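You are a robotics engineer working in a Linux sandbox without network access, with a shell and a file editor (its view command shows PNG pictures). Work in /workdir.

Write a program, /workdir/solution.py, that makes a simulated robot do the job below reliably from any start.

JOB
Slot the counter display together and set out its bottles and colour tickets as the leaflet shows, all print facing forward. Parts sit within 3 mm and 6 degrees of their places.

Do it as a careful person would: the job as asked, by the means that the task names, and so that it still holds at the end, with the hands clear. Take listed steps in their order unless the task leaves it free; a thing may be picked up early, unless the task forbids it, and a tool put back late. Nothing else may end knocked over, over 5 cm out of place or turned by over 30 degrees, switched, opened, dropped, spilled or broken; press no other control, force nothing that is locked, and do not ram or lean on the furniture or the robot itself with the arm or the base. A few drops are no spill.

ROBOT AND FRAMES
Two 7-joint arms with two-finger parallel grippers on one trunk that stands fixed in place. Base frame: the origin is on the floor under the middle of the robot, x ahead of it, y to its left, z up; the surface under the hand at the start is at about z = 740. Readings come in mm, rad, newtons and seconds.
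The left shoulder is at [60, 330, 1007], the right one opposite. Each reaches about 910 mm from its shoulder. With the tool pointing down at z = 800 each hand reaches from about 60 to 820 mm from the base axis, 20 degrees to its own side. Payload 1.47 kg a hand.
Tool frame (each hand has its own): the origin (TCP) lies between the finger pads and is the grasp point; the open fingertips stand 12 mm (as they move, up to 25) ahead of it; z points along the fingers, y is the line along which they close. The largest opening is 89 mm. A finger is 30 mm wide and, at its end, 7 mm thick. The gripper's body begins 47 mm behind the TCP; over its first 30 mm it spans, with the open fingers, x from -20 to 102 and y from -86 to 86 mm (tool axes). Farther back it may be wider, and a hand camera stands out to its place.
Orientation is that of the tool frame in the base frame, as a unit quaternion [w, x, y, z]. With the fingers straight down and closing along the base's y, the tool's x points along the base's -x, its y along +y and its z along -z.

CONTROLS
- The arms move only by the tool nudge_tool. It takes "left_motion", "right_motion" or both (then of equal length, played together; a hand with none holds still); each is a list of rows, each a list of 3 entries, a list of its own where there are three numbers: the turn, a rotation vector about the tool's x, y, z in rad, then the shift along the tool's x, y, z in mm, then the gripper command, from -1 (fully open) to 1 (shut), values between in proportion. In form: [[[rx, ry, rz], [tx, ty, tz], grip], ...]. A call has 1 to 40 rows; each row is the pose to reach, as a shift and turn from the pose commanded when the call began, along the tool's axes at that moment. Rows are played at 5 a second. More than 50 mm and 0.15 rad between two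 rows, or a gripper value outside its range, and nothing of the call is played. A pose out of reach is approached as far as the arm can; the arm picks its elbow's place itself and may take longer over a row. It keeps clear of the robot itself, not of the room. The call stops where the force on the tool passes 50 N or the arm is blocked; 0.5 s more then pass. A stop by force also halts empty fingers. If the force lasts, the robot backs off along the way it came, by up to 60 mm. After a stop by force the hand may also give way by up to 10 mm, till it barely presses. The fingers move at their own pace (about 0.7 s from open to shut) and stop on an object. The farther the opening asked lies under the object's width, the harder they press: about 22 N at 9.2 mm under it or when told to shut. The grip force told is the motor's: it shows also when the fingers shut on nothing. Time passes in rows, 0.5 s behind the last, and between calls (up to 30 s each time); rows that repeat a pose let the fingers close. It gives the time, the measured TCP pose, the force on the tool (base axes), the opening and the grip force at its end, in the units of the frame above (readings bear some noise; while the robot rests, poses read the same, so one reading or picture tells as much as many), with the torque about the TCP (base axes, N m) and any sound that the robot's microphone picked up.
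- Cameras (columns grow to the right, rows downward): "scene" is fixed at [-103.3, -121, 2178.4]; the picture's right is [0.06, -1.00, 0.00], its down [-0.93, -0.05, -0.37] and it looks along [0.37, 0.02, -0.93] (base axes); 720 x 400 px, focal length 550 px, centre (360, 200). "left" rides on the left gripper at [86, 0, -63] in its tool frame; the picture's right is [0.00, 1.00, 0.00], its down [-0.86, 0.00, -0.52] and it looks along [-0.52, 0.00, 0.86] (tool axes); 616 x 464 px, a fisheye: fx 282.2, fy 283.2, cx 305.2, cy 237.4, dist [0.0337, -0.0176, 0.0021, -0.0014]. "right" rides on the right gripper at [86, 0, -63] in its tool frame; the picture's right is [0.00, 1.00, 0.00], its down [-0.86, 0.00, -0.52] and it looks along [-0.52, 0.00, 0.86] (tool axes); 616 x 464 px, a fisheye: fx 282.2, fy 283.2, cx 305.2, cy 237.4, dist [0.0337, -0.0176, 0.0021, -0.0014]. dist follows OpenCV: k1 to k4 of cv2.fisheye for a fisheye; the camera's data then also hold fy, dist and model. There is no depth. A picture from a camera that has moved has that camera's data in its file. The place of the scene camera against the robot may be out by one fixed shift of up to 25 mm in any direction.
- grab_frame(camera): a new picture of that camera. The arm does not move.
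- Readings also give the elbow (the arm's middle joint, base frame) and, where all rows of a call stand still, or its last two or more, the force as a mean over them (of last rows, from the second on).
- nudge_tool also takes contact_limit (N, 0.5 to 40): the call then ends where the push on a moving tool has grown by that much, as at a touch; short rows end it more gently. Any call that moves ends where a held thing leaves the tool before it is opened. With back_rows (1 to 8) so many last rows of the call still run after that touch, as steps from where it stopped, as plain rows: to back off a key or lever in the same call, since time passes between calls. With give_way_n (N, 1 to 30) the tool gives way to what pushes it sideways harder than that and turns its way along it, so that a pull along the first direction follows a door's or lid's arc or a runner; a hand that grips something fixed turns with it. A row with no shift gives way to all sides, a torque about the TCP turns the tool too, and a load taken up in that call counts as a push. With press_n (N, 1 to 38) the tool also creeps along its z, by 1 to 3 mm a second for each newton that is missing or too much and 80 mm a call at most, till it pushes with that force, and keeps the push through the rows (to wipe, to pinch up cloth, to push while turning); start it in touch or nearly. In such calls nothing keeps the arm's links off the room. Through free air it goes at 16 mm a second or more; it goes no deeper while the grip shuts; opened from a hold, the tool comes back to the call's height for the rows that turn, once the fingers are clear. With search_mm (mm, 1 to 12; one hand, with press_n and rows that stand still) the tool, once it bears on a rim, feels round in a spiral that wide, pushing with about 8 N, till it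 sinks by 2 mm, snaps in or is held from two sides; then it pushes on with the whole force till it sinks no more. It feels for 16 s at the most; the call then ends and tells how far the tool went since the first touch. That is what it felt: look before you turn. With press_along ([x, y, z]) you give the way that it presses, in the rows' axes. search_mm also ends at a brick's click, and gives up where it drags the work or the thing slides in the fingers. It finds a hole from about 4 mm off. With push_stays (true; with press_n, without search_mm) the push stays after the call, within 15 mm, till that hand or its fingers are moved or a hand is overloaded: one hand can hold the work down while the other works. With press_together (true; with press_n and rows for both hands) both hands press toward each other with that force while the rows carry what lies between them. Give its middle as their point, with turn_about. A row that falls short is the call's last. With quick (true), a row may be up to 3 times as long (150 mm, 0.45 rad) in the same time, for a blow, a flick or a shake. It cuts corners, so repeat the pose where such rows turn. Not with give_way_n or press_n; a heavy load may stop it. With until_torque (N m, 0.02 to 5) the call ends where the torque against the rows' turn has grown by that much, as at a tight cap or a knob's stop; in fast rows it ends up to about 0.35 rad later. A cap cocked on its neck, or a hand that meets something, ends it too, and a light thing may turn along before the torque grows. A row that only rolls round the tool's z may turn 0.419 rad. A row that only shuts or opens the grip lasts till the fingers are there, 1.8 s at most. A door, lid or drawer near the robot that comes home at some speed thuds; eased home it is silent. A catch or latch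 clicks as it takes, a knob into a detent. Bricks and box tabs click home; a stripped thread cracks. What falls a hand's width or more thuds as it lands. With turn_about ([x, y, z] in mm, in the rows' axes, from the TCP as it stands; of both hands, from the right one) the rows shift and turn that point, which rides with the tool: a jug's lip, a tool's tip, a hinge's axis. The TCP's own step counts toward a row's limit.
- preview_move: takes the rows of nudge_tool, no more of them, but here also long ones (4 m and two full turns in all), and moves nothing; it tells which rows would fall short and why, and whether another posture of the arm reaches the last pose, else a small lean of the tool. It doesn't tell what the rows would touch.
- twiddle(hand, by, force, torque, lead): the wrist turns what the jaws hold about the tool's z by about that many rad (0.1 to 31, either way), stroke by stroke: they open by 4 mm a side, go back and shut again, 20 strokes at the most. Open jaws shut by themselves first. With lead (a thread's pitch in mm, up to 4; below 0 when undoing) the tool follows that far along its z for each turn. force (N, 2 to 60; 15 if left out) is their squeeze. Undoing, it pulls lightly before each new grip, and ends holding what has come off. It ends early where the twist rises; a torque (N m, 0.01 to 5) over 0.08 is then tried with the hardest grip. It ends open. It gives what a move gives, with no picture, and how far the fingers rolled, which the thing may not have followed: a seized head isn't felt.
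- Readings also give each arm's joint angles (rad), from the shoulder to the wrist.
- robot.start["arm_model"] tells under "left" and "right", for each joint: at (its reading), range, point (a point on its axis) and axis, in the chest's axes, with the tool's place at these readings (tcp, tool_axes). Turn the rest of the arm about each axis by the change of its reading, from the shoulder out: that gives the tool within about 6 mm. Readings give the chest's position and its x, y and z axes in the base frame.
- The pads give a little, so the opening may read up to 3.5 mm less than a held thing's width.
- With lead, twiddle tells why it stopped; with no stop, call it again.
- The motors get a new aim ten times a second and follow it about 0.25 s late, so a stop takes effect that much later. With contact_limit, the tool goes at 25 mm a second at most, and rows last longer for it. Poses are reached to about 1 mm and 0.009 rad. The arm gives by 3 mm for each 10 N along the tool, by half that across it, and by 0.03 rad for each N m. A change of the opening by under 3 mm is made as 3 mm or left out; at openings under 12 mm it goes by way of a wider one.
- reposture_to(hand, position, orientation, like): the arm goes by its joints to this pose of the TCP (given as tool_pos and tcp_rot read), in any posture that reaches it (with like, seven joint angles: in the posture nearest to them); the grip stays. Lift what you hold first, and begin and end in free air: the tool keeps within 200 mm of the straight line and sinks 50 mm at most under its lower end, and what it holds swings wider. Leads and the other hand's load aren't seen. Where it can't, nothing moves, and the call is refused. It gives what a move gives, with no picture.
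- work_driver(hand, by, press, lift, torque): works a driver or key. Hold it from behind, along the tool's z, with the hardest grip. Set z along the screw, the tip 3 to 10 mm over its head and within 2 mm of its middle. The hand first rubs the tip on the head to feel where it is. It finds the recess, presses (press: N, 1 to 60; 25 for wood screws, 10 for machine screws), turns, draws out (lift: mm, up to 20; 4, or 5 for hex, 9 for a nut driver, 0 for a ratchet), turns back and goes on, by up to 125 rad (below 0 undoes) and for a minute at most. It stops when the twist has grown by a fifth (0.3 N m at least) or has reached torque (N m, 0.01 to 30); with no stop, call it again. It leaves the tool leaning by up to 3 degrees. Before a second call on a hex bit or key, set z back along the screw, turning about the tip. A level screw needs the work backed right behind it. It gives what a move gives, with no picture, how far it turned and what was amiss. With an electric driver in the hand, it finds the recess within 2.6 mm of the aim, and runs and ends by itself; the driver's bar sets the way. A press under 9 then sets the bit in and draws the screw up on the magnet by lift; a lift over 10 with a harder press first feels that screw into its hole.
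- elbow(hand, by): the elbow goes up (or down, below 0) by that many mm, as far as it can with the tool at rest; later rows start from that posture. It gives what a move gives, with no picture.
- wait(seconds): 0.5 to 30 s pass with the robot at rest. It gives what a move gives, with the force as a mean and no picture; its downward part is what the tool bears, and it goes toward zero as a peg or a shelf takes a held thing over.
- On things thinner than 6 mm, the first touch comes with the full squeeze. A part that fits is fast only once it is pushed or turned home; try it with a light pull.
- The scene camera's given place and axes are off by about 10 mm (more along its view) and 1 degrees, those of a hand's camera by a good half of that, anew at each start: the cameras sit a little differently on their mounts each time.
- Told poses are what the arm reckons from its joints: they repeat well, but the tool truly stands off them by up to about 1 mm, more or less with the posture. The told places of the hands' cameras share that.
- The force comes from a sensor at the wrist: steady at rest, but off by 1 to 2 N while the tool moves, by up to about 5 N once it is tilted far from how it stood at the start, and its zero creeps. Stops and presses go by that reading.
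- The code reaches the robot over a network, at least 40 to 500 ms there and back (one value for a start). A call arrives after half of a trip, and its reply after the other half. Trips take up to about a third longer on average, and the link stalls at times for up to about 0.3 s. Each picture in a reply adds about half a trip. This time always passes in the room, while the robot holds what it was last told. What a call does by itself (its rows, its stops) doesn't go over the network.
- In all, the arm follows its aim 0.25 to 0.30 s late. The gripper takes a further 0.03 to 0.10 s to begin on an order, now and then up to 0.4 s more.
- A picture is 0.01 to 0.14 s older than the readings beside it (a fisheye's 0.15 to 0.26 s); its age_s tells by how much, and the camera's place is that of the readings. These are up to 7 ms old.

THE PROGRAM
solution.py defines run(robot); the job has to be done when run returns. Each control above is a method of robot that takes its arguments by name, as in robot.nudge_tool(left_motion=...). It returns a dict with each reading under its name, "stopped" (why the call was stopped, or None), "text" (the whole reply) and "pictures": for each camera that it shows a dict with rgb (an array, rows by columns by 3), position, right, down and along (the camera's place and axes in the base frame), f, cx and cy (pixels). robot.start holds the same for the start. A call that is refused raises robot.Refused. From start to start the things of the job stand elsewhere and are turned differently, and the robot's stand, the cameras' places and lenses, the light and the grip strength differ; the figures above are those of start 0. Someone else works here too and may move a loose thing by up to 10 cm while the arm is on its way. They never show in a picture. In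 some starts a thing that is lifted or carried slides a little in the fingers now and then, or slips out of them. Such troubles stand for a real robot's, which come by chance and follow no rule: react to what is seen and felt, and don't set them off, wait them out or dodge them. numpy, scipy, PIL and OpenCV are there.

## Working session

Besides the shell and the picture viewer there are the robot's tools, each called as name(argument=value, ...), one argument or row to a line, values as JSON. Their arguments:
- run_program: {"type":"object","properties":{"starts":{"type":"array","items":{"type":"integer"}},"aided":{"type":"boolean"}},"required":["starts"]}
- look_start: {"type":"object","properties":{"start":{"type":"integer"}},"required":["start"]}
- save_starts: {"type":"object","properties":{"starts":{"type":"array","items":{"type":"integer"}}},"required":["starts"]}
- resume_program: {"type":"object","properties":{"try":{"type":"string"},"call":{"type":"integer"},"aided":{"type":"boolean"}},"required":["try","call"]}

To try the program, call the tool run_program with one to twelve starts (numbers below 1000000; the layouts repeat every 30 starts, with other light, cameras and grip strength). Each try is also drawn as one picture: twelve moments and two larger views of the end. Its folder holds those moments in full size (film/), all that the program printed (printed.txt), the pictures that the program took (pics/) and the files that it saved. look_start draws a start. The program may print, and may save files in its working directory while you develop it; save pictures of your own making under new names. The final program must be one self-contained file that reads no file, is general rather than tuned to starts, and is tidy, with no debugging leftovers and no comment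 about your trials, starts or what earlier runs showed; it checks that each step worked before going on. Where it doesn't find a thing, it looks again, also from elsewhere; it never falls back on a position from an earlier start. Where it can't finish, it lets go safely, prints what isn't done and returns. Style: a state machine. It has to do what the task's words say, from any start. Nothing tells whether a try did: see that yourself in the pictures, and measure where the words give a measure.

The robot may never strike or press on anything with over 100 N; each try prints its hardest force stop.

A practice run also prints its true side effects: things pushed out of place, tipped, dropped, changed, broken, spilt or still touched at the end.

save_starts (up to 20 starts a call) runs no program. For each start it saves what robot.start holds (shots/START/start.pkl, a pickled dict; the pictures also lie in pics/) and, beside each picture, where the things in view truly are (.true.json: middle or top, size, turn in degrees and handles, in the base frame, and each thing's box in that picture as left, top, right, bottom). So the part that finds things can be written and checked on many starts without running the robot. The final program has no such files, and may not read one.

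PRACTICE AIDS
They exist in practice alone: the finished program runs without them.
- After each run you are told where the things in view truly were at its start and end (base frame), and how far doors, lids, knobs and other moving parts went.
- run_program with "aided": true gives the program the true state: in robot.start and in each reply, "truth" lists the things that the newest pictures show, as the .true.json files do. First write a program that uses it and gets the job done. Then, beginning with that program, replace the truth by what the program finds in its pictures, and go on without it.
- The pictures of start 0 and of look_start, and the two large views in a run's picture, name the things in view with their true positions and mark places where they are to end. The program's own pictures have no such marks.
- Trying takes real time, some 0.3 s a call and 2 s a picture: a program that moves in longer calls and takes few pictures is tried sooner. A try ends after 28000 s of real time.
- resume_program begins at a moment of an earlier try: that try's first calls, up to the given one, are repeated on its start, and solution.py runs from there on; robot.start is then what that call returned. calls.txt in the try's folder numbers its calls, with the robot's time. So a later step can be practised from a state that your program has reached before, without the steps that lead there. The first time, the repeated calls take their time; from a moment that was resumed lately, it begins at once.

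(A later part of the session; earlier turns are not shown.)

run_program(
  starts=[154,155,156,157,158,159,160,161,162,163,164,165],
)

```text
start 154: the program ran to its end; ended at 1672 s after 916 calls; force stops 0; side effects: none; picture: runs/027_start154/film.png
truly, at the start (base frame, mm): stepped side panel middle [552.0, -75.0, 819.0], turned -90.0 degrees; stepped side panel middle [552.0, -121.0, 819.0], turned -90.0 degrees; tall header sign middle [625.0, 385.0, 828.0], turned -90.0 degrees; low front sign middle [590.0, 385.0, 770.0], turned -90.0 degrees; cross rail middle [552.0, 385.0, 764.0], turned -90.0 degrees; cross rail middle [514.0, 385.0, 764.0], turned -90.0 degrees; cream display tier middle [448.0, 385.0, 754.0], turned -90.0 degrees; small dummy bottle middle [424.0, -81.0, 800.0], turned -90.0 degrees; small dummy bottle middle [358.0, -81.0, 800.0], turned -90.0 degrees; small dummy bottle middle [329.0, 77.0, 800.0], turned -96.0 degrees; small dummy bottle middle [317.0, -217.0, 800.0], turned 57.0 degrees; gold display tier middle [330.0, 394.0, 754.0], turned -90.0 degrees; tall dummy bottle middle [460.0, -296.0, 812.0], turned -117.0 degrees; tall dummy bottle middle [624.0, -239.0, 812.0], turned -102.0 degrees; tall dummy bottle middle [523.0, -170.0, 812.0], turned -150.0 degrees; tall dummy bottle middle [609.0, -321.0, 812.0], turned 53.0 degrees
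truly, at the end (base frame, mm): stepped side panel middle [541.0, 207.0, 825.0], turned -90.0 degrees; stepped side panel middle [542.0, -17.0, 825.0], turned -90.0 degrees; tall header sign middle [609.0, 95.0, 930.0], turned -90.0 degrees; low front sign middle [472.0, 95.0, 790.0], turned -90.0 degrees; cross rail middle [581.0, 95.0, 820.0], turned -90.0 degrees; cross rail middle [521.0, 95.0, 784.0], turned -90.0 degrees; cream display tier middle [505.0, 96.0, 806.0], turned -90.0 degrees; small dummy bottle middle [504.0, 174.0, 856.0], turned -90.0 degrees; small dummy bottle middle [504.0, 122.0, 856.0], turned -90.0 degrees; small dummy bottle middle [505.0, 70.0, 856.0], turned -96.0 degrees; small dummy bottle middle [505.0, 18.0, 856.0], turned 87.0 degrees; gold display tier middle [565.0, 95.0, 842.0], turned 90.0 degrees; tall dummy bottle middle [564.0, 173.0, 904.0], turned -117.0 degrees; tall dummy bottle middle [564.0, 121.0, 904.0], turned -103.0 degrees; tall dummy bottle middle [564.0, 69.0, 904.0], turned -150.0 degrees; tall dummy bottle middle [565.0, 17.0, 904.0], turned 53.0 degrees
the display is complete

start 155: the program ran to its end; ended at 2012 s after 1089 calls; force stops 0; side effects: none; picture: runs/027_start155/film.png
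truly, at the start (base frame, mm): stepped side panel middle [702.0, -75.0, 819.0], turned -90.0 degrees; stepped side panel middle [702.0, -121.0, 819.0], turned -90.0 degrees; tall header sign middle [775.0, 385.0, 828.0], turned -90.0 degrees; low front sign middle [740.0, 385.0, 770.0], turned -90.0 degrees; cross rail middle [702.0, 385.0, 764.0], turned -90.0 degrees; cross rail middle [664.0, 385.0, 764.0], turned -90.0 degrees; cream display tier middle [598.0, 385.0, 754.0], turned -90.0 degrees; small dummy bottle middle [559.0, 8.0, 800.0], turned -89.0 degrees; small dummy bottle middle [551.0, -114.0, 800.0], turned -46.0 degrees; small dummy bottle middle [747.0, -320.0, 800.0], turned 127.0 degrees; small dummy bottle middle [690.0, -160.0, 800.0], turned 52.0 degrees; gold display tier middle [516.0, 385.0, 754.0], turned -90.0 degrees; tall dummy bottle middle [642.0, -409.0, 758.0], turned 179.0 degrees; tall dummy bottle middle [788.0, -228.0, 812.0], turned -84.0 degrees; tall dummy bottle middle [644.0, -237.0, 812.0], turned -58.0 degrees; tall dummy bottle middle [470.0, 35.0, 812.0], turned -45.0 degrees
truly, at the end (base frame, mm): stepped side panel middle [692.0, 208.0, 825.0], turned -90.0 degrees; stepped side panel middle [692.0, -16.0, 825.0], turned -90.0 degrees; tall header sign middle [759.0, 96.0, 930.0], turned -90.0 degrees; low front sign middle [623.0, 95.0, 790.0], turned -90.0 degrees; cross rail middle [672.0, 96.0, 784.0], turned -90.0 degrees; cream display tier middle [655.0, 95.0, 806.0], turned -90.0 degrees; small dummy bottle middle [655.0, 174.0, 856.0], turned -89.0 degrees; small dummy bottle middle [655.0, 122.0, 856.0], turned -46.0 degrees; small dummy bottle middle [655.0, 70.0, 856.0], turned 127.0 degrees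; small dummy bottle middle [655.0, 18.0, 856.0], turned 52.0 degrees; gold display tier middle [715.0, 95.0, 842.0], turned -90.0 degrees; tall dummy bottle middle [716.0, 174.0, 904.0], turned 41.0 degrees; tall dummy bottle middle [715.0, 122.0, 904.0], turned -84.0 degrees; tall dummy bottle middle [715.0, 70.0, 904.0], turned -58.0 degrees; tall dummy bottle middle [715.0, 18.0, 904.0], turned -45.0 degrees; colour ticket middle [599.0, 174.0, 770.0], turned -90.0 degrees
trouble: the white ticket does not go in
trouble: the white ticket does not go in
trouble: the white ticket does not go in
the display is complete

start 156: the program ran to its end; ended at 1705 s after 940 calls; force stops 0; side effects: none; picture: runs/027_start156/film.png
truly, at the start (base frame, mm): stepped side panel middle [602.0, -25.0, 819.0], turned -90.0 degrees; stepped side panel middle [602.0, -71.0, 819.0], turned -90.0 degrees; tall header sign middle [675.0, 435.0, 828.0], turned -90.0 degrees; low front sign middle [640.0, 435.0, 770.0], turned -90.0 degrees; cross rail middle [602.0, 435.0, 764.0], turned -90.0 degrees; cross rail middle [564.0, 435.0, 764.0], turned -90.0 degrees; cream display tier middle [498.0, 435.0, 754.0], turned -90.0 degrees; small dummy bottle middle [474.0, -31.0, 800.0], turned -90.0 degrees; small dummy bottle middle [408.0, -31.0, 800.0], turned -90.0 degrees; small dummy bottle middle [671.0, -261.0, 800.0], turned -71.0 degrees; small dummy bottle middle [505.0, -249.0, 800.0], turned -139.0 degrees; gold display tier middle [372.0, 215.0, 754.0], turned -87.0 degrees; tall dummy bottle middle [610.0, -227.0, 812.0], turned 31.0 degrees; tall dummy bottle middle [684.0, -115.0, 812.0], turned 62.0 degrees; tall dummy bottle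 middle [373.0, -155.0, 812.0], turned 57.0 degrees; tall dummy bottle middle [407.0, -220.0, 812.0], turned -157.0 degrees
truly, at the end (base frame, mm): stepped side panel middle [592.0, 258.0, 825.0], turned -90.0 degrees; stepped side panel middle [592.0, 34.0, 825.0], turned -90.0 degrees; tall header sign middle [658.0, 145.0, 930.0], turned -90.0 degrees; low front sign middle [522.0, 146.0, 790.0], turned -90.0 degrees; cross rail middle [631.0, 146.0, 820.0], turned -90.0 degrees; cross rail middle [571.0, 146.0, 784.0], turned -90.0 degrees; cream display tier middle [554.0, 146.0, 806.0], turned -90.0 degrees; small dummy bottle middle [554.0, 225.0, 856.0], turned -91.0 degrees; small dummy bottle middle [554.0, 173.0, 856.0], turned -90.0 degrees; small dummy bottle middle [554.0, 120.0, 856.0], turned -71.0 degrees; small dummy bottle middle [554.0, 68.0, 856.0], turned -139.0 degrees; gold display tier middle [614.0, 146.0, 842.0], turned -90.0 degrees; tall dummy bottle middle [613.0, 224.0, 904.0], turned 31.0 degrees; tall dummy bottle middle [614.0, 172.0, 904.0], turned 61.0 degrees; tall dummy bottle middle [615.0, 120.0, 904.0], turned 57.0 degrees; tall dummy bottle middle [615.0, 69.0, 904.0], turned -157.0 degrees
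trouble: the header sign does not go in
the display is complete

start 157: the program ran to its end; ended at 1935 s after 988 calls; force stops 0; side effects: none; picture: runs/027_start157/film.png
truly, at the start (base frame, mm): stepped side panel middle [502.0, -75.0, 819.0], turned -90.0 degrees; stepped side panel middle [502.0, -121.0, 819.0], turned -90.0 degrees; tall header sign middle [575.0, 385.0, 828.0], turned -90.0 degrees; low front sign middle [540.0, 385.0, 770.0], turned -90.0 degrees; cross rail middle [502.0, 385.0, 764.0], turned -90.0 degrees; cross rail middle [464.0, 385.0, 764.0], turned -90.0 degrees; cream display tier middle [398.0, 385.0, 754.0], turned -90.0 degrees; small dummy bottle middle [374.0, -81.0, 800.0], turned -90.0 degrees; small dummy bottle middle [308.0, -81.0, 800.0], turned -90.0 degrees; small dummy bottle middle [288.0, 82.0, 800.0], turned -79.0 degrees; small dummy bottle middle [358.0, -193.0, 800.0], turned -10.0 degrees; gold display tier middle [316.0, 385.0, 754.0], turned -90.0 degrees; tall dummy bottle middle [358.0, -301.0, 812.0], turned 92.0 degrees; tall dummy bottle middle [566.0, -172.0, 812.0], turned -117.0 degrees; tall dummy bottle middle [296.0, -222.0, 812.0], turned 88.0 degrees; tall dummy bottle middle [515.0, -261.0, 812.0], turned 27.0 degrees
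truly, at the end (base frame, mm): stepped side panel middle [492.0, 207.0, 825.0], turned -90.0 degrees; stepped side panel middle [492.0, -17.0, 825.0], turned -90.0 degrees; tall header sign middle [559.0, 95.0, 930.0], turned -90.0 degrees; low front sign middle [423.0, 96.0, 790.0], turned -90.0 degrees; cross rail middle [532.0, 95.0, 820.0], turned -90.0 degrees; cross rail middle [472.0, 95.0, 784.0], turned -90.0 degrees; cream display tier middle [455.0, 95.0, 806.0], turned -90.0 degrees; small dummy bottle middle [455.0, 173.0, 856.0], turned -90.0 degrees; small dummy bottle middle [454.0, 121.0, 856.0], turned -90.0 degrees; small dummy bottle middle [455.0, 69.0, 856.0], turned -80.0 degrees; small dummy bottle middle [455.0, 18.0, 856.0], turned -10.0 degrees; gold display tier middle [515.0, 95.0, 842.0], turned 90.0 degrees; tall dummy bottle middle [515.0, 174.0, 904.0], turned 48.0 degrees; tall dummy bottle middle [515.0, 121.0, 904.0], turned -117.0 degrees; tall dummy bottle middle [515.0, 69.0, 904.0], turned 119.0 degrees; tall dummy bottle middle [515.0, 18.0, 904.0], turned 27.0 degrees
the display is complete

start 158: the program ran to its end; ended at 1816 s after 961 calls; force stops 0; side effects: none; picture: runs/027_start158/film.png
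truly, at the start (base frame, mm): stepped side panel middle [652.0, -25.0, 819.0], turned -90.0 degrees; stepped side panel middle [652.0, -71.0, 819.0], turned -90.0 degrees; tall header sign middle [725.0, 435.0, 828.0], turned -90.0 degrees; low front sign middle [690.0, 435.0, 770.0], turned -90.0 degrees; cross rail middle [652.0, 435.0, 764.0], turned -90.0 degrees; cross rail middle [614.0, 435.0, 764.0], turned -90.0 degrees; cream display tier middle [548.0, 435.0, 754.0], turned -90.0 degrees; small dummy bottle middle [528.0, -49.0, 800.0], turned 11.0 degrees; small dummy bottle middle [462.0, -3.0, 800.0], turned -48.0 degrees; small dummy bottle middle [597.0, -348.0, 756.0], turned 0.0 degrees; small dummy bottle middle [523.0, -150.0, 800.0], turned -58.0 degrees; gold display tier middle [466.0, 435.0, 754.0], turned -90.0 degrees; tall dummy bottle middle [439.0, -212.0, 812.0], turned -116.0 degrees; tall dummy bottle middle [655.0, -119.0, 812.0], turned 35.0 degrees; tall dummy bottle middle [509.0, -231.0, 812.0], turned -25.0 degrees; tall dummy bottle middle [742.0, -250.0, 812.0], turned 83.0 degrees
truly, at the end (base frame, mm): stepped side panel middle [641.0, 257.0, 825.0], turned -90.0 degrees; stepped side panel middle [642.0, 33.0, 825.0], turned -90.0 degrees; tall header sign middle [709.0, 145.0, 930.0], turned -90.0 degrees; low front sign middle [572.0, 145.0, 790.0], turned -90.0 degrees; cross rail middle [622.0, 145.0, 784.0], turned -90.0 degrees; cream display tier middle [605.0, 145.0, 806.0], turned -90.0 degrees; small dummy bottle middle [605.0, 223.0, 856.0], turned 11.0 degrees; small dummy bottle middle [605.0, 171.0, 856.0], turned -49.0 degrees; small dummy bottle middle [605.0, 119.0, 856.0], turned -33.0 degrees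; small dummy bottle middle [604.0, 67.0, 856.0], turned -58.0 degrees; gold display tier middle [664.0, 145.0, 842.0], turned -90.0 degrees; tall dummy bottle middle [664.0, 224.0, 904.0], turned -117.0 degrees; tall dummy bottle middle [664.0, 172.0, 904.0], turned 35.0 degrees; tall dummy bottle middle [664.0, 120.0, 904.0], turned -25.0 degrees; tall dummy bottle middle [664.0, 68.0, 904.0], turned 83.0 degrees; colour ticket middle [549.0, 224.0, 770.0], turned -90.0 degrees
trouble: the white ticket does not go in
the display is complete

start 159: the program ran to its end; ended at 1657 s after 997 calls; force stops 0; side effects: none; picture: runs/027_start159/film.png
truly, at the start (base frame, mm): stepped side panel middle [502.0, -225.0, 819.0], turned -90.0 degrees; stepped side panel middle [502.0, -271.0, 819.0], turned -90.0 degrees; tall header sign middle [575.0, 235.0, 828.0], turned -90.0 degrees; low front sign middle [540.0, 235.0, 770.0], turned -90.0 degrees; cross rail middle [502.0, 235.0, 764.0], turned -90.0 degrees; cross rail middle [464.0, 235.0, 764.0], turned -90.0 degrees; cream display tier middle [398.0, 235.0, 754.0], turned -90.0 degrees; small dummy bottle middle [374.0, -231.0, 800.0], turned -90.0 degrees; small dummy bottle middle [298.0, -276.0, 800.0], turned 93.0 degrees; small dummy bottle middle [348.0, -436.0, 800.0], turned 94.0 degrees; small dummy bottle middle [446.0, -421.0, 800.0], turned -79.0 degrees; gold display tier middle [311.0, 323.0, 754.0], turned 95.0 degrees; tall dummy bottle middle [564.0, -423.0, 812.0], turned 169.0 degrees; tall dummy bottle middle [542.0, -343.0, 812.0], turned -90.0 degrees; tall dummy bottle middle [271.0, -64.0, 812.0], turned 76.0 degrees; tall dummy bottle middle [291.0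, -416.0, 812.0], turned 61.0 degrees
truly, at the end (base frame, mm): stepped side panel middle [492.0, 57.0, 825.0], turned -90.0 degrees; stepped side panel middle [492.0, -167.0, 825.0], turned -90.0 degrees; tall header sign middle [559.0, -55.0, 930.0], turned -90.0 degrees; low front sign middle [423.0, -55.0, 790.0], turned -90.0 degrees; cross rail middle [532.0, -54.0, 820.0], turned -90.0 degrees; cross rail middle [472.0, -55.0, 784.0], turned -90.0 degrees; cream display tier middle [455.0, -55.0, 806.0], turned -90.0 degrees; small dummy bottle middle [456.0, 23.0, 856.0], turned -90.0 degrees; small dummy bottle middle [455.0, -29.0, 856.0], turned 152.0 degrees; small dummy bottle middle [455.0, -80.0, 856.0], turned 50.0 degrees; small dummy bottle middle [456.0, -133.0, 856.0], turned -79.0 degrees; gold display tier middle [515.0, -55.0, 842.0], turned -90.0 degrees; tall dummy bottle middle [515.0, 24.0, 904.0], turned 168.0 degrees; tall dummy bottle middle [514.0, -28.0, 904.0], turned -90.0 degrees; tall dummy bottle middle [515.0, -81.0, 904.0], turned 76.0 degrees; tall dummy bottle middle [514.0, -132.0, 904.0], turned 16.0 degrees
trouble: the black ticket does not go in
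the display is complete

start 160: the program ran to its end; ended at 1637 s after 961 calls; force stops 0; side effects: none; picture: runs/027_start160/film.png
truly, at the start (base frame, mm): stepped side panel middle [652.0, -25.0, 819.0], turned -90.0 degrees; stepped side panel middle [652.0, -71.0, 819.0], turned -90.0 degrees; tall header sign middle [725.0, 435.0, 828.0], turned -90.0 degrees; low front sign middle [690.0, 435.0, 770.0], turned -90.0 degrees; cross rail middle [652.0, 435.0, 764.0], turned -90.0 degrees; cross rail middle [614.0, 435.0, 764.0], turned -90.0 degrees; cream display tier middle [548.0, 435.0, 754.0], turned -90.0 degrees; small dummy bottle middle [524.0, -31.0, 800.0], turned -90.0 degrees; small dummy bottle middle [476.0, -33.0, 800.0], turned 4.0 degrees; small dummy bottle middle [472.0, -87.0, 800.0], turned 47.0 degrees; small dummy bottle middle [508.0, -258.0, 800.0], turned -47.0 degrees; gold display tier middle [466.0, 435.0, 754.0], turned -90.0 degrees; tall dummy bottle middle [741.0, -260.0, 812.0], turned -87.0 degrees; tall dummy bottle middle [722.0, -198.0, 812.0], turned -161.0 degrees; tall dummy bottle middle [593.0, -256.0, 812.0], turned 44.0 degrees; tall dummy bottle middle [500.0, -192.0, 812.0], turned 14.0 degrees
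truly, at the end (base frame, mm): stepped side panel middle [641.0, 257.0, 825.0], turned -90.0 degrees; stepped side panel middle [641.0, 33.0, 825.0], turned -90.0 degrees; tall header sign middle [708.0, 145.0, 930.0], turned -90.0 degrees; low front sign middle [571.0, 145.0, 790.0], turned -90.0 degrees; cross rail middle [621.0, 145.0, 784.0], turned -90.0 degrees; cream display tier middle [604.0, 146.0, 806.0], turned -90.0 degrees; small dummy bottle middle [604.0, 224.0, 856.0], turned -90.0 degrees; small dummy bottle middle [604.0, 172.0, 856.0], turned 4.0 degrees; small dummy bottle middle [604.0, 120.0, 856.0], turned 47.0 degrees; small dummy bottle middle [604.0, 67.0, 856.0], turned -47.0 degrees; gold display tier middle [664.0, 146.0, 842.0], turned -90.0 degrees; tall dummy bottle middle [664.0, 224.0, 904.0], turned -117.0 degrees; tall dummy bottle middle [664.0, 171.0, 904.0], turned -161.0 degrees; tall dummy bottle middle [664.0, 120.0, 904.0], turned 44.0 degrees; tall dummy bottle middle [664.0, 68.0, 904.0], turned -1.0 degrees; colour ticket middle [549.0, 224.0, 770.0], turned -90.0 degrees
trouble: the white ticket does not go in
the display is complete

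start 161: the program ran to its end; ended at 2179 s after 1107 calls; force stops 0; side effects: none; picture: runs/027_start161/film.png
truly, at the start (base frame, mm): stepped side panel middle [552.0, -25.0, 819.0], turned -90.0 degrees; stepped side panel middle [552.0, -71.0, 819.0], turned -90.0 degrees; tall header sign middle [625.0, 435.0, 828.0], turned -90.0 degrees; low front sign middle [590.0, 435.0, 770.0], turned -90.0 degrees; cross rail middle [552.0, 435.0, 764.0], turned -90.0 degrees; cross rail middle [514.0, 435.0, 764.0], turned -90.0 degrees; cream display tier middle [448.0, 435.0, 754.0], turned -90.0 degrees; small dummy bottle middle [366.0, -75.0, 800.0], turned -136.0 degrees; small dummy bottle middle [359.0, -5.0, 800.0], turned 151.0 degrees; small dummy bottle middle [340.0, 69.0, 800.0], turned 93.0 degrees; small dummy bottle middle [525.0, -288.0, 800.0], turned -94.0 degrees; gold display tier middle [366.0, 435.0, 754.0], turned -90.0 degrees; tall dummy bottle middle [612.0, -274.0, 812.0], turned -77.0 degrees; tall dummy bottle middle [616.0, -169.0, 812.0], turned -5.0 degrees; tall dummy bottle middle [468.0, -233.0, 812.0], turned 77.0 degrees; tall dummy bottle middle [355.0, -187.0, 812.0], turned -25.0 degrees
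truly, at the end (base frame, mm): stepped side panel middle [541.0, 257.0, 825.0], turned -90.0 degrees; stepped side panel middle [541.0, 33.0, 825.0], turned -90.0 degrees; tall header sign middle [608.0, 145.0, 930.0], turned -90.0 degrees; low front sign middle [471.0, 145.0, 790.0], turned -90.0 degrees; cross rail middle [581.0, 145.0, 820.0], turned -90.0 degrees; cross rail middle [521.0, 145.0, 784.0], turned -90.0 degrees; cream display tier middle [504.0, 146.0, 806.0], turned -90.0 degrees; small dummy bottle middle [504.0, 224.0, 856.0], turned -137.0 degrees; small dummy bottle middle [503.0, 172.0, 856.0], turned 151.0 degrees; small dummy bottle middle [504.0, 120.0, 856.0], turned 93.0 degrees; small dummy bottle middle [503.0, 68.0, 856.0], turned -93.0 degrees; gold display tier middle [564.0, 146.0, 842.0], turned -90.0 degrees; tall dummy bottle middle [564.0, 224.0, 904.0], turned -80.0 degrees; tall dummy bottle middle [565.0, 171.0, 904.0], turned -4.0 degrees; tall dummy bottle middle [564.0, 120.0, 904.0], turned 78.0 degrees; tall dummy bottle middle [564.0, 68.0, 904.0], turned -10.0 degrees
trouble: the cream tier left the fingers
the display is complete

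start 162: the program ran to its end; ended at 1947 s after 1289 calls; force stops 0; side effects: none; picture: runs/027_start162/film.png
truly, at the start (base frame, mm): stepped side panel middle [552.0, -175.0, 819.0], turned -90.0 degrees; stepped side panel middle [552.0, -221.0, 819.0], turned -90.0 degrees; tall header sign middle [625.0, 285.0, 828.0], turned -90.0 degrees; low front sign middle [590.0, 285.0, 770.0], turned -90.0 degrees; cross rail middle [552.0, 285.0, 764.0], turned -90.0 degrees; cross rail middle [514.0, 285.0, 764.0], turned -90.0 degrees; cream display tier middle [433.0, 277.0, 754.0], turned -89.0 degrees; small dummy bottle middle [414.0, -222.0, 800.0], turned -106.0 degrees; small dummy bottle middle [404.0, 8.0, 800.0], turned -96.0 degrees; small dummy bottle middle [532.0, -274.0, 800.0], turned 49.0 degrees; small dummy bottle middle [408.0, -336.0, 800.0], turned 160.0 degrees; gold display tier middle [366.0, 285.0, 754.0], turned -90.0 degrees; tall dummy bottle middle [482.0, -345.0, 812.0], turned -157.0 degrees; tall dummy bottle middle [592.0, -293.0, 812.0], turned -90.0 degrees; tall dummy bottle middle [490.0, -423.0, 812.0], turned 141.0 degrees; tall dummy bottle middle [636.0, -359.0, 812.0], turned 118.0 degrees
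truly, at the end (base frame, mm): stepped side panel middle [542.0, 107.0, 825.0], turned -90.0 degrees; stepped side panel middle [542.0, -117.0, 825.0], turned -90.0 degrees; tall header sign middle [609.0, -5.0, 930.0], turned -90.0 degrees; low front sign middle [472.0, -5.0, 790.0], turned -90.0 degrees; cross rail middle [582.0, -5.0, 820.0], turned -90.0 degrees; cross rail middle [522.0, -5.0, 784.0], turned -90.0 degrees; cream display tier middle [505.0, -5.0, 806.0], turned -90.0 degrees; small dummy bottle middle [504.0, 74.0, 856.0], turned -106.0 degrees; small dummy bottle middle [504.0, 22.0, 856.0], turned -96.0 degrees; small dummy bottle middle [505.0, -30.0, 856.0], turned 49.0 degrees; small dummy bottle middle [504.0, -82.0, 856.0], turned 160.0 degrees; gold display tier middle [565.0, -5.0, 842.0], turned -90.0 degrees; tall dummy bottle middle [564.0, 74.0, 904.0], turned -157.0 degrees; tall dummy bottle middle [565.0, 22.0, 904.0], turned -90.0 degrees; tall dummy bottle middle [565.0, -30.0, 904.0], turned 141.0 degrees; tall dummy bottle middle [565.0, -83.0, 904.0], turned 119.0 degrees
trouble: the front sign does not go in
trouble: the front sign does not go in
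trouble: the front sign does not go in
trouble: the black ticket does not go in
the display is complete

start 163: the program ran to its end; ended at 1585 s after 834 calls; force stops 0; side effects: none; picture: runs/027_start163/film.png
truly, at the start (base frame, mm): stepped side panel middle [652.0, -125.0, 819.0], turned -90.0 degrees; stepped side panel middle [652.0, -171.0, 819.0], turned -90.0 degrees; tall header sign middle [725.0, 335.0, 828.0], turned -90.0 degrees; low front sign middle [690.0, 335.0, 770.0], turned -90.0 degrees; cross rail middle [652.0, 335.0, 764.0], turned -90.0 degrees; cross rail middle [614.0, 335.0, 764.0], turned -90.0 degrees; cream display tier middle [544.0, 379.0, 754.0], turned -90.0 degrees; small dummy bottle middle [524.0, -131.0, 800.0], turned -90.0 degrees; small dummy bottle middle [458.0, -131.0, 800.0], turned -90.0 degrees; small dummy bottle middle [580.0, -382.0, 800.0], turned 90.0 degrees; small dummy bottle middle [441.0, -68.0, 800.0], turned -86.0 degrees; gold display tier middle [457.0, 302.0, 754.0], turned -97.0 degrees; tall dummy bottle middle [434.0, -252.0, 812.0], turned 101.0 degrees; tall dummy bottle middle [650.0, -228.0, 812.0], turned -145.0 degrees; tall dummy bottle middle [501.0, -333.0, 812.0], turned 79.0 degrees; tall dummy bottle middle [735.0, -355.0, 812.0], turned -161.0 degrees
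truly, at the end (base frame, mm): stepped side panel middle [642.0, 157.0, 825.0], turned -90.0 degrees; stepped side panel middle [642.0, -67.0, 825.0], turned -90.0 degrees; tall header sign middle [709.0, 45.0, 930.0], turned -90.0 degrees; low front sign middle [572.0, 45.0, 790.0], turned -90.0 degrees; cross rail middle [622.0, 45.0, 784.0], turned -90.0 degrees; cream display tier middle [605.0, 45.0, 806.0], turned -90.0 degrees; small dummy bottle middle [604.0, 124.0, 856.0], turned -90.0 degrees; small dummy bottle middle [604.0, 72.0, 856.0], turned -90.0 degrees; small dummy bottle middle [604.0, 20.0, 856.0], turned 90.0 degrees; small dummy bottle middle [604.0, -32.0, 856.0], turned -87.0 degrees; gold display tier middle [665.0, 45.0, 842.0], turned -90.0 degrees; tall dummy bottle middle [664.0, 122.0, 904.0], turned 100.0 degrees; tall dummy bottle middle [664.0, 70.0, 904.0], turned -145.0 degrees; tall dummy bottle middle [665.0, 19.0, 904.0], turned 79.0 degrees; tall dummy bottle middle [665.0, -33.0, 904.0], turned -161.0 degrees; colour ticket middle [548.0, 123.0, 770.0], turned -90.0 degrees
the display is complete

start 164: the program ran to its end; ended at 1534 s after 901 calls; force stops 0; side effects: none; picture: runs/027_start164/film.png
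truly, at the start (base frame, mm): stepped side panel middle [602.0, -125.0, 819.0], turned -90.0 degrees; stepped side panel middle [602.0, -171.0, 819.0], turned -90.0 degrees; tall header sign middle [675.0, 335.0, 828.0], turned -90.0 degrees; low front sign middle [640.0, 335.0, 770.0], turned -90.0 degrees; cross rail middle [602.0, 335.0, 764.0], turned -90.0 degrees; cross rail middle [564.0, 335.0, 764.0], turned -90.0 degrees; cream display tier middle [498.0, 335.0, 754.0], turned -90.0 degrees; small dummy bottle middle [474.0, -131.0, 800.0], turned -90.0 degrees; small dummy bottle middle [422.0, -106.0, 800.0], turned -10.0 degrees; small dummy bottle middle [420.0, -289.0, 800.0], turned 66.0 degrees; small dummy bottle middle [499.0, -324.0, 800.0], turned -18.0 degrees; gold display tier middle [396.0, 426.0, 754.0], turned -80.0 degrees; tall dummy bottle middle [567.0, -321.0, 812.0], turned 40.0 degrees; tall dummy bottle middle [663.0, -247.0, 812.0], turned 129.0 degrees; tall dummy bottle middle [555.0, -387.0, 812.0], turned -129.0 degrees; tall dummy bottle middle [680.0, -358.0, 812.0], turned 40.0 degrees
truly, at the end (base frame, mm): stepped side panel middle [592.0, 157.0, 825.0], turned -90.0 degrees; stepped side panel middle [592.0, -67.0, 825.0], turned -90.0 degrees; tall header sign middle [659.0, 45.0, 930.0], turned -90.0 degrees; low front sign middle [522.0, 45.0, 790.0], turned -90.0 degrees; cross rail middle [632.0, 46.0, 820.0], turned -90.0 degrees; cross rail middle [572.0, 45.0, 784.0], turned -90.0 degrees; cream display tier middle [555.0, 45.0, 806.0], turned -90.0 degrees; small dummy bottle middle [555.0, 123.0, 856.0], turned -90.0 degrees; small dummy bottle middle [554.0, 70.0, 856.0], turned -11.0 degrees;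 small dummy bottle middle [554.0, 19.0, 856.0], turned 66.0 degrees; small dummy bottle middle [554.0, -33.0, 856.0], turned -17.0 degrees; gold display tier middle [614.0, 45.0, 842.0], turned -90.0 degrees; tall dummy bottle middle [614.0, 122.0, 904.0], turned 40.0 degrees; tall dummy bottle middle [614.0, 71.0, 904.0], turned 129.0 degrees; tall dummy bottle middle [614.0, 19.0, 904.0], turned -128.0 degrees; tall dummy bottle middle [615.0, -32.0, 904.0], turned 40.0 degrees
the display is complete

start 165: the program ran to its end; ended at 1689 s after 983 calls; force stops 0; side effects: none; picture: runs/027_start165/film.png
truly, at the start (base frame, mm): stepped side panel middle [602.0, -75.0, 819.0], turned -90.0 degrees; stepped side panel middle [602.0, -121.0, 819.0], turned -90.0 degrees; tall header sign middle [675.0, 385.0, 828.0], turned -90.0 degrees; low front sign middle [640.0, 385.0, 770.0], turned -90.0 degrees; cross rail middle [602.0, 385.0, 764.0], turned -90.0 degrees; cross rail middle [564.0, 385.0, 764.0], turned -90.0 degrees; cream display tier middle [498.0, 385.0, 754.0], turned -90.0 degrees; small dummy bottle middle [474.0, -81.0, 800.0], turned -90.0 degrees; small dummy bottle middle [408.0, -81.0, 800.0], turned -90.0 degrees; small dummy bottle middle [656.0, -334.0, 800.0], turned -45.0 degrees; small dummy bottle middle [371.0, 51.0, 800.0], turned -174.0 degrees; gold display tier middle [416.0, 385.0, 754.0], turned -90.0 degrees; tall dummy bottle middle [529.0, -305.0, 812.0], turned -14.0 degrees; tall dummy bottle middle [684.0, -167.0, 812.0], turned -155.0 degrees; tall dummy bottle middle [432.0, -247.0, 812.0], turned 28.0 degrees; tall dummy bottle middle [546.0, -164.0, 812.0], turned -143.0 degrees
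truly, at the end (base frame, mm): stepped side panel middle [592.0, 207.0, 825.0], turned -90.0 degrees; stepped side panel middle [592.0, -17.0, 825.0], turned -90.0 degrees; tall header sign middle [659.0, 95.0, 930.0], turned -90.0 degrees; low front sign middle [522.0, 95.0, 790.0], turned -90.0 degrees; cross rail middle [632.0, 96.0, 820.0], turned -90.0 degrees; cross rail middle [572.0, 95.0, 784.0], turned -90.0 degrees; cream display tier middle [555.0, 95.0, 806.0], turned -90.0 degrees; small dummy bottle middle [555.0, 173.0, 856.0], turned -89.0 degrees; small dummy bottle middle [555.0, 120.0, 856.0], turned -90.0 degrees; small dummy bottle middle [555.0, 69.0, 856.0], turned -45.0 degrees; small dummy bottle middle [555.0, 17.0, 856.0], turned -174.0 degrees; gold display tier middle [615.0, 96.0, 842.0], turned -90.0 degrees; tall dummy bottle middle [615.0, 174.0, 904.0], turned -14.0 degrees; tall dummy bottle middle [615.0, 121.0, 904.0], turned -155.0 degrees; tall dummy bottle middle [616.0, 70.0, 904.0], turned 28.0 degrees; tall dummy bottle middle [614.0, 18.0, 904.0], turned -143.0 degrees
trouble: the left side panel left the fingers
the display is complete
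```

```bash
cd /workdir; md5sum solution.py w/final_027.py runs/027_start154/solution.py; python w/ends.py 027 154 155 156 157 158 159 && cp w/a.png w/e1.png; python w/ends.py 027 160 161 162 163 164 165 && cp w/a.png w/e2.png; for s in $(seq 154 165); do echo "== $s: $(cat runs/027_start$s/printed.txt | tr '\n' '|')"; done; head -5 runs/027_start161/calls.txt | cut -c1-250; grep -il -E "thud|crack" runs/027_*/calls.txt
```

```text
9b247ee3244d822a82dd6438fe4066c2  solution.py
9b247ee3244d822a82dd6438fe4066c2  w/final_027.py
9b247ee3244d822a82dd6438fe4066c2  runs/027_start154/solution.py
== 154: the display is complete|
== 155: trouble: the white ticket does not go in|trouble: the white ticket does not go in|trouble: the white ticket does not go in|the display is complete|
== 156: trouble: the header sign does not go in|the display is complete|
== 157: the display is complete|
== 158: trouble: the white ticket does not go in|the display is complete|
== 159: trouble: the black ticket does not go in|the display is complete|
== 160: trouble: the white ticket does not go in|the display is complete|
== 161: trouble: the cream tier left the fingers|the display is complete|
== 162: trouble: the front sign does not go in|trouble: the front sign does not go in|trouble: the front sign does not go in|trouble: the black ticket does not go in|the display is complete|
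== 163: the display is complete|
== 164: the display is complete|
== 165: trouble: the left side panel left the fingers|the display is complete|
1 1.4 s elbow
2 2.9 s nudge_tool
3 4.0 s elbow
4 5.6 s nudge_tool
5 9.6 s reposture_to
```

View /workdir/w/e1.png

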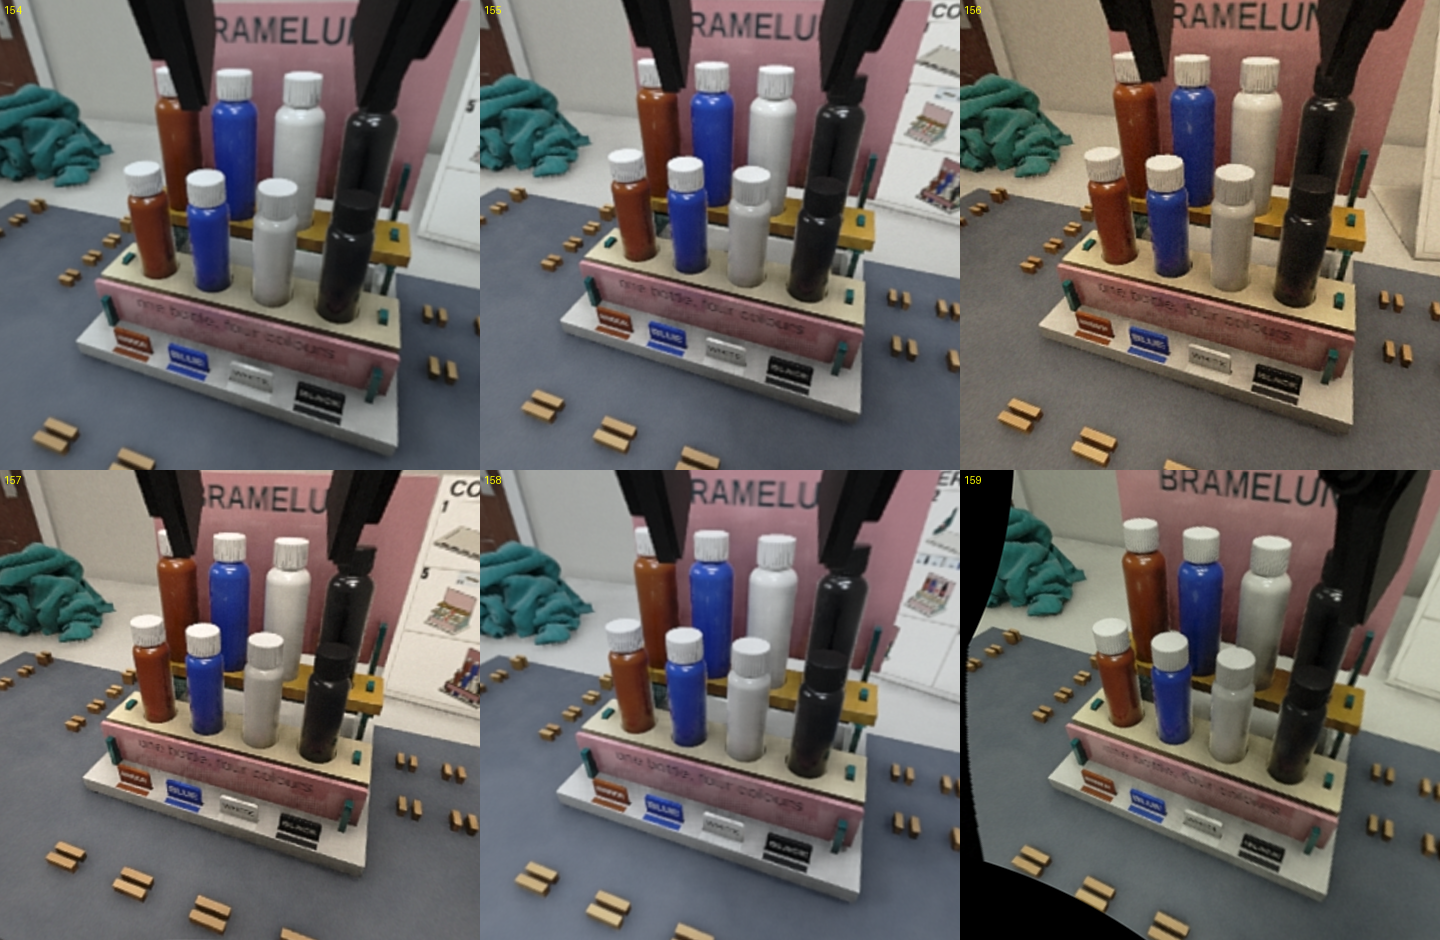

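View /workdir/w/e2.png

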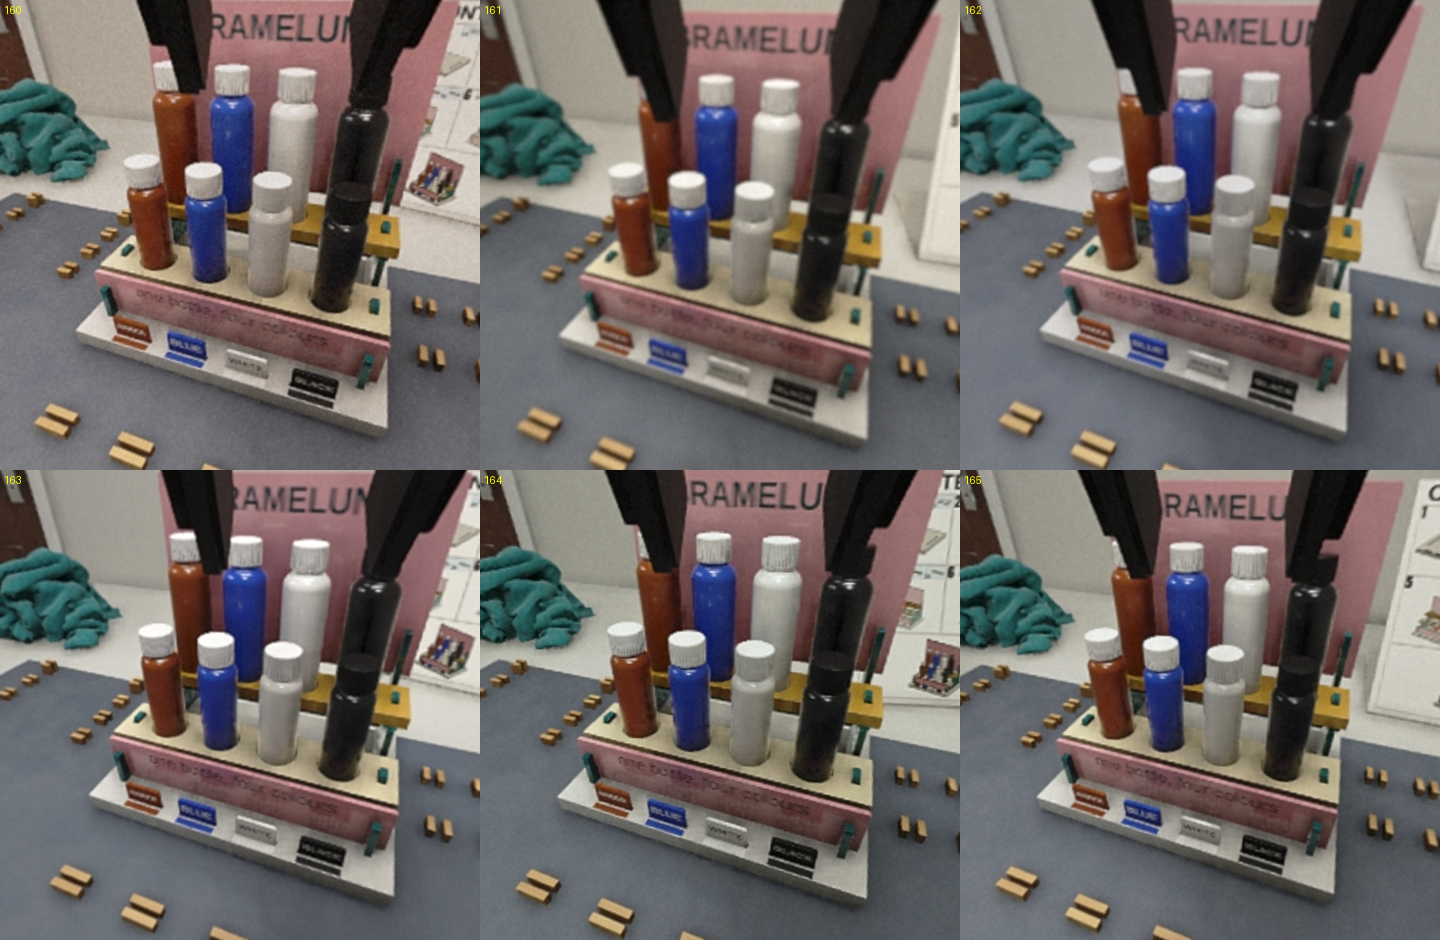

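```bash
cd /workdir && sed -n '/^class Camera/,/^def /p' src/b_vision.py | head -90; grep -n "^def fit" -A22 src/b_vision.py; ls runs/027_start155/pics | sort -n | tail -8; tail -12 runs/027_start155/calls.txt
```

```text
class Camera:
    """What is learnt about a hand camera: how it sits on its mount, and its colour cast."""

    def __init__(self, picture):
        self.mount = np.eye(4)
        self.balance_on(picture)

    def balance_on(self, picture):
        pixels = picture['rgb'].reshape(-1, 3)[::7].astype(float)
        pixels = pixels[(pixels.max(1) < 250) & (pixels.min(1) > .6 * pixels.max(1))]
        light = pixels[pixels.sum(1) > np.percentile(pixels.sum(1), 80)]
        cast = np.median(light / light.mean(1, keepdims=True), axis=0)
        self.balance = (np.array([1.02, 1.005, .975]) / cast).astype(np.float32)


class View:
    """A fisheye picture, with the robot's parts that stood in the way when it was taken."""

    def __init__(self, picture, camera, robot_boxes):
        u, _, v = np.linalg.svd(np.array([picture['right'], picture['down'], picture['along']], float).T)
        self.told, self.camera = frame(picture['position'], u @ v), camera
        self.robot_boxes = np.array([box for box in robot_boxes if not inside(self.told[None, :3, 3], grown(box[None], 10))[0]])
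        self.focal, self.centre = np.array([picture['f'], picture['fy']]), np.array([picture['cx'], picture['cy']])
        self.lens, self.error = picture['dist'], np.eye(4)
        rgb = cv2.GaussianBlur(picture['rgb'].astype(np.float32), (0, 0), .7)
        clipped = ramp(rgb, 232, 250)
        rgb *= camera.balance
        rgb += (rgb.max(2, keepdims=True) - rgb) * clipped
        self.rgb, self.matches = rgb / np.float32(np.percentile(rgb[::4, ::4].mean(2), 92)), {}
        self.glare = clipped.max(2)

    @property
    def pose(self):
        return self.told @ self.camera.mount @ self.error

    def project(self, points):
        local = carried(inverse(self.pose), points)
        radius = np.hypot(local[..., 0], local[..., 1]) + 1e-9
        angle = np.arctan2(radius, local[..., 2])
        square, k = np.minimum(angle, 1.4) ** 2, self.lens
        bent = angle * (1 + square * (k[0] + square * (k[1] + square * (k[2] + square * k[3]))))
        return local[..., :2] * (bent / radius)[..., None] * self.focal + self.centre

    def shows(self, pixels):
        size = np.array(self.rgb.shape[1::-1])
        return ((pixels > 5) & (pixels < size - 6)).all(-1) & (np.linalg.norm(pixels - self.centre, axis=-1) < 300)

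    def match(self, colour):
        """How well each pixel agrees with a colour, from 0 to 1."""
        if colour not in self.matches:
            hue, saturation, value = cv2.split(cv2.cvtColor(self.rgb, cv2.COLOR_RGB2HSV))
            if colour == 'white':
                match = ramp(saturation, .32, .2) * ramp(value, .15, .3)
                match *= ramp((self.rgb[..., 2] - self.rgb[..., 0]) / (value + .01), .13, .06)
            elif colour == 'black':
                match = ramp(value, .42, .22) * ramp(saturation * value, .09, .05)
            else:
                middle, width, least = HUES[colour]
                match = ramp(abs(wrapped(hue - middle)), 1.4 * width, .8 * width) * ramp(saturation, .7 * least, 1.2 * least)
                match *= ramp(saturation * value, .015, .035)
                if colour == 'cream':
                    match = np.maximum(match * ramp(value, .25, .4), .7 * self.glare) * ramp(saturation, .55, .42)
            self.matches[colour] = match.astype(np.float32)
        return self.matches[colour]

    def edges(self):
        return cv2.morphologyEx(self.rgb.mean(2), cv2.MORPH_GRADIENT, np.ones((3, 3))) > .06

    def matching(self, colours, pixels):
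        """Agreement at pixels whose first index runs along colours."""
        result = np.zeros(pixels.shape[:-1], np.float32)
        for colour in set(colours):
            result[colours == colour] = sample(self.match(colour), pixels[colours == colour])
        return result


def sample(image, pixels):
144:def fit(views, doubts, surroundings, reaches=(6, 4, 2.5, 2), pivots=None, mounts=False):
145-    """Moves things so that their outlines agree with the views.
146-
147-    doubts gives for each thing how far it may be off (three shifts, three turns) about its pivot,
148-    which is its own pose unless pivots names another. surroundings(thing) gives what may hide it.
149-    With mounts the cameras' seats are fitted too. Returns, for each thing, how many points of its
150-    outline were found, and how many should be visible.
151-    """
152-    things, cameras = list(doubts), list(dict.fromkeys(view.camera for view in views)) if mounts else []
153-    slot = {item: slice(6 * k, 6 * k + 6) for k, item in enumerate([*things, *views, *cameras])}
154-    doubt = np.concatenate([*[doubts[thing] for thing in things], *[VIEW_DOUBT] * len(views), *[MOUNT_DOUBT] * len(cameras)])
155-    pivot = {thing: screw(unscrew((pivots or {}).get(thing, thing.pose))) for thing in things}
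156-    rest = {thing: screw(unscrew(inverse(pivot[thing]) @ thing.pose)) for thing in things}
157-    seats, state = {camera: camera.mount for camera in cameras}, np.zeros(len(doubt))
158-    for view in views:
159-        view.error = np.eye(4)
160-
161-    def leverage(pose, points, slopes):
162-        return np.hstack([slopes @ pose[:3, :3], np.cross(points - pose[:3, 3], slopes) @ pose[:3, :3]])
163-
164-    for reach in reaches:
165-        traces = {}
166-        for thing in things:
1143_left.json
1143_left.png
1144_right.json
1144_right.png
1148_left.json
1148_left.png
1154_right.json
1154_right.png
1078 1980.1 s nudge_tool
1079 1982.6 s nudge_tool
1080 1983.8 s wait
1081 1984.0 s grab_frame
1082 1989.1 s nudge_tool
1083 1992.1 s nudge_tool
1084 1997.3 s nudge_tool
1085 2001.4 s nudge_tool
1086 2002.7 s wait
1087 2002.9 s grab_frame
1088 2008.1 s nudge_tool
1089 2012.3 s nudge_tool
```

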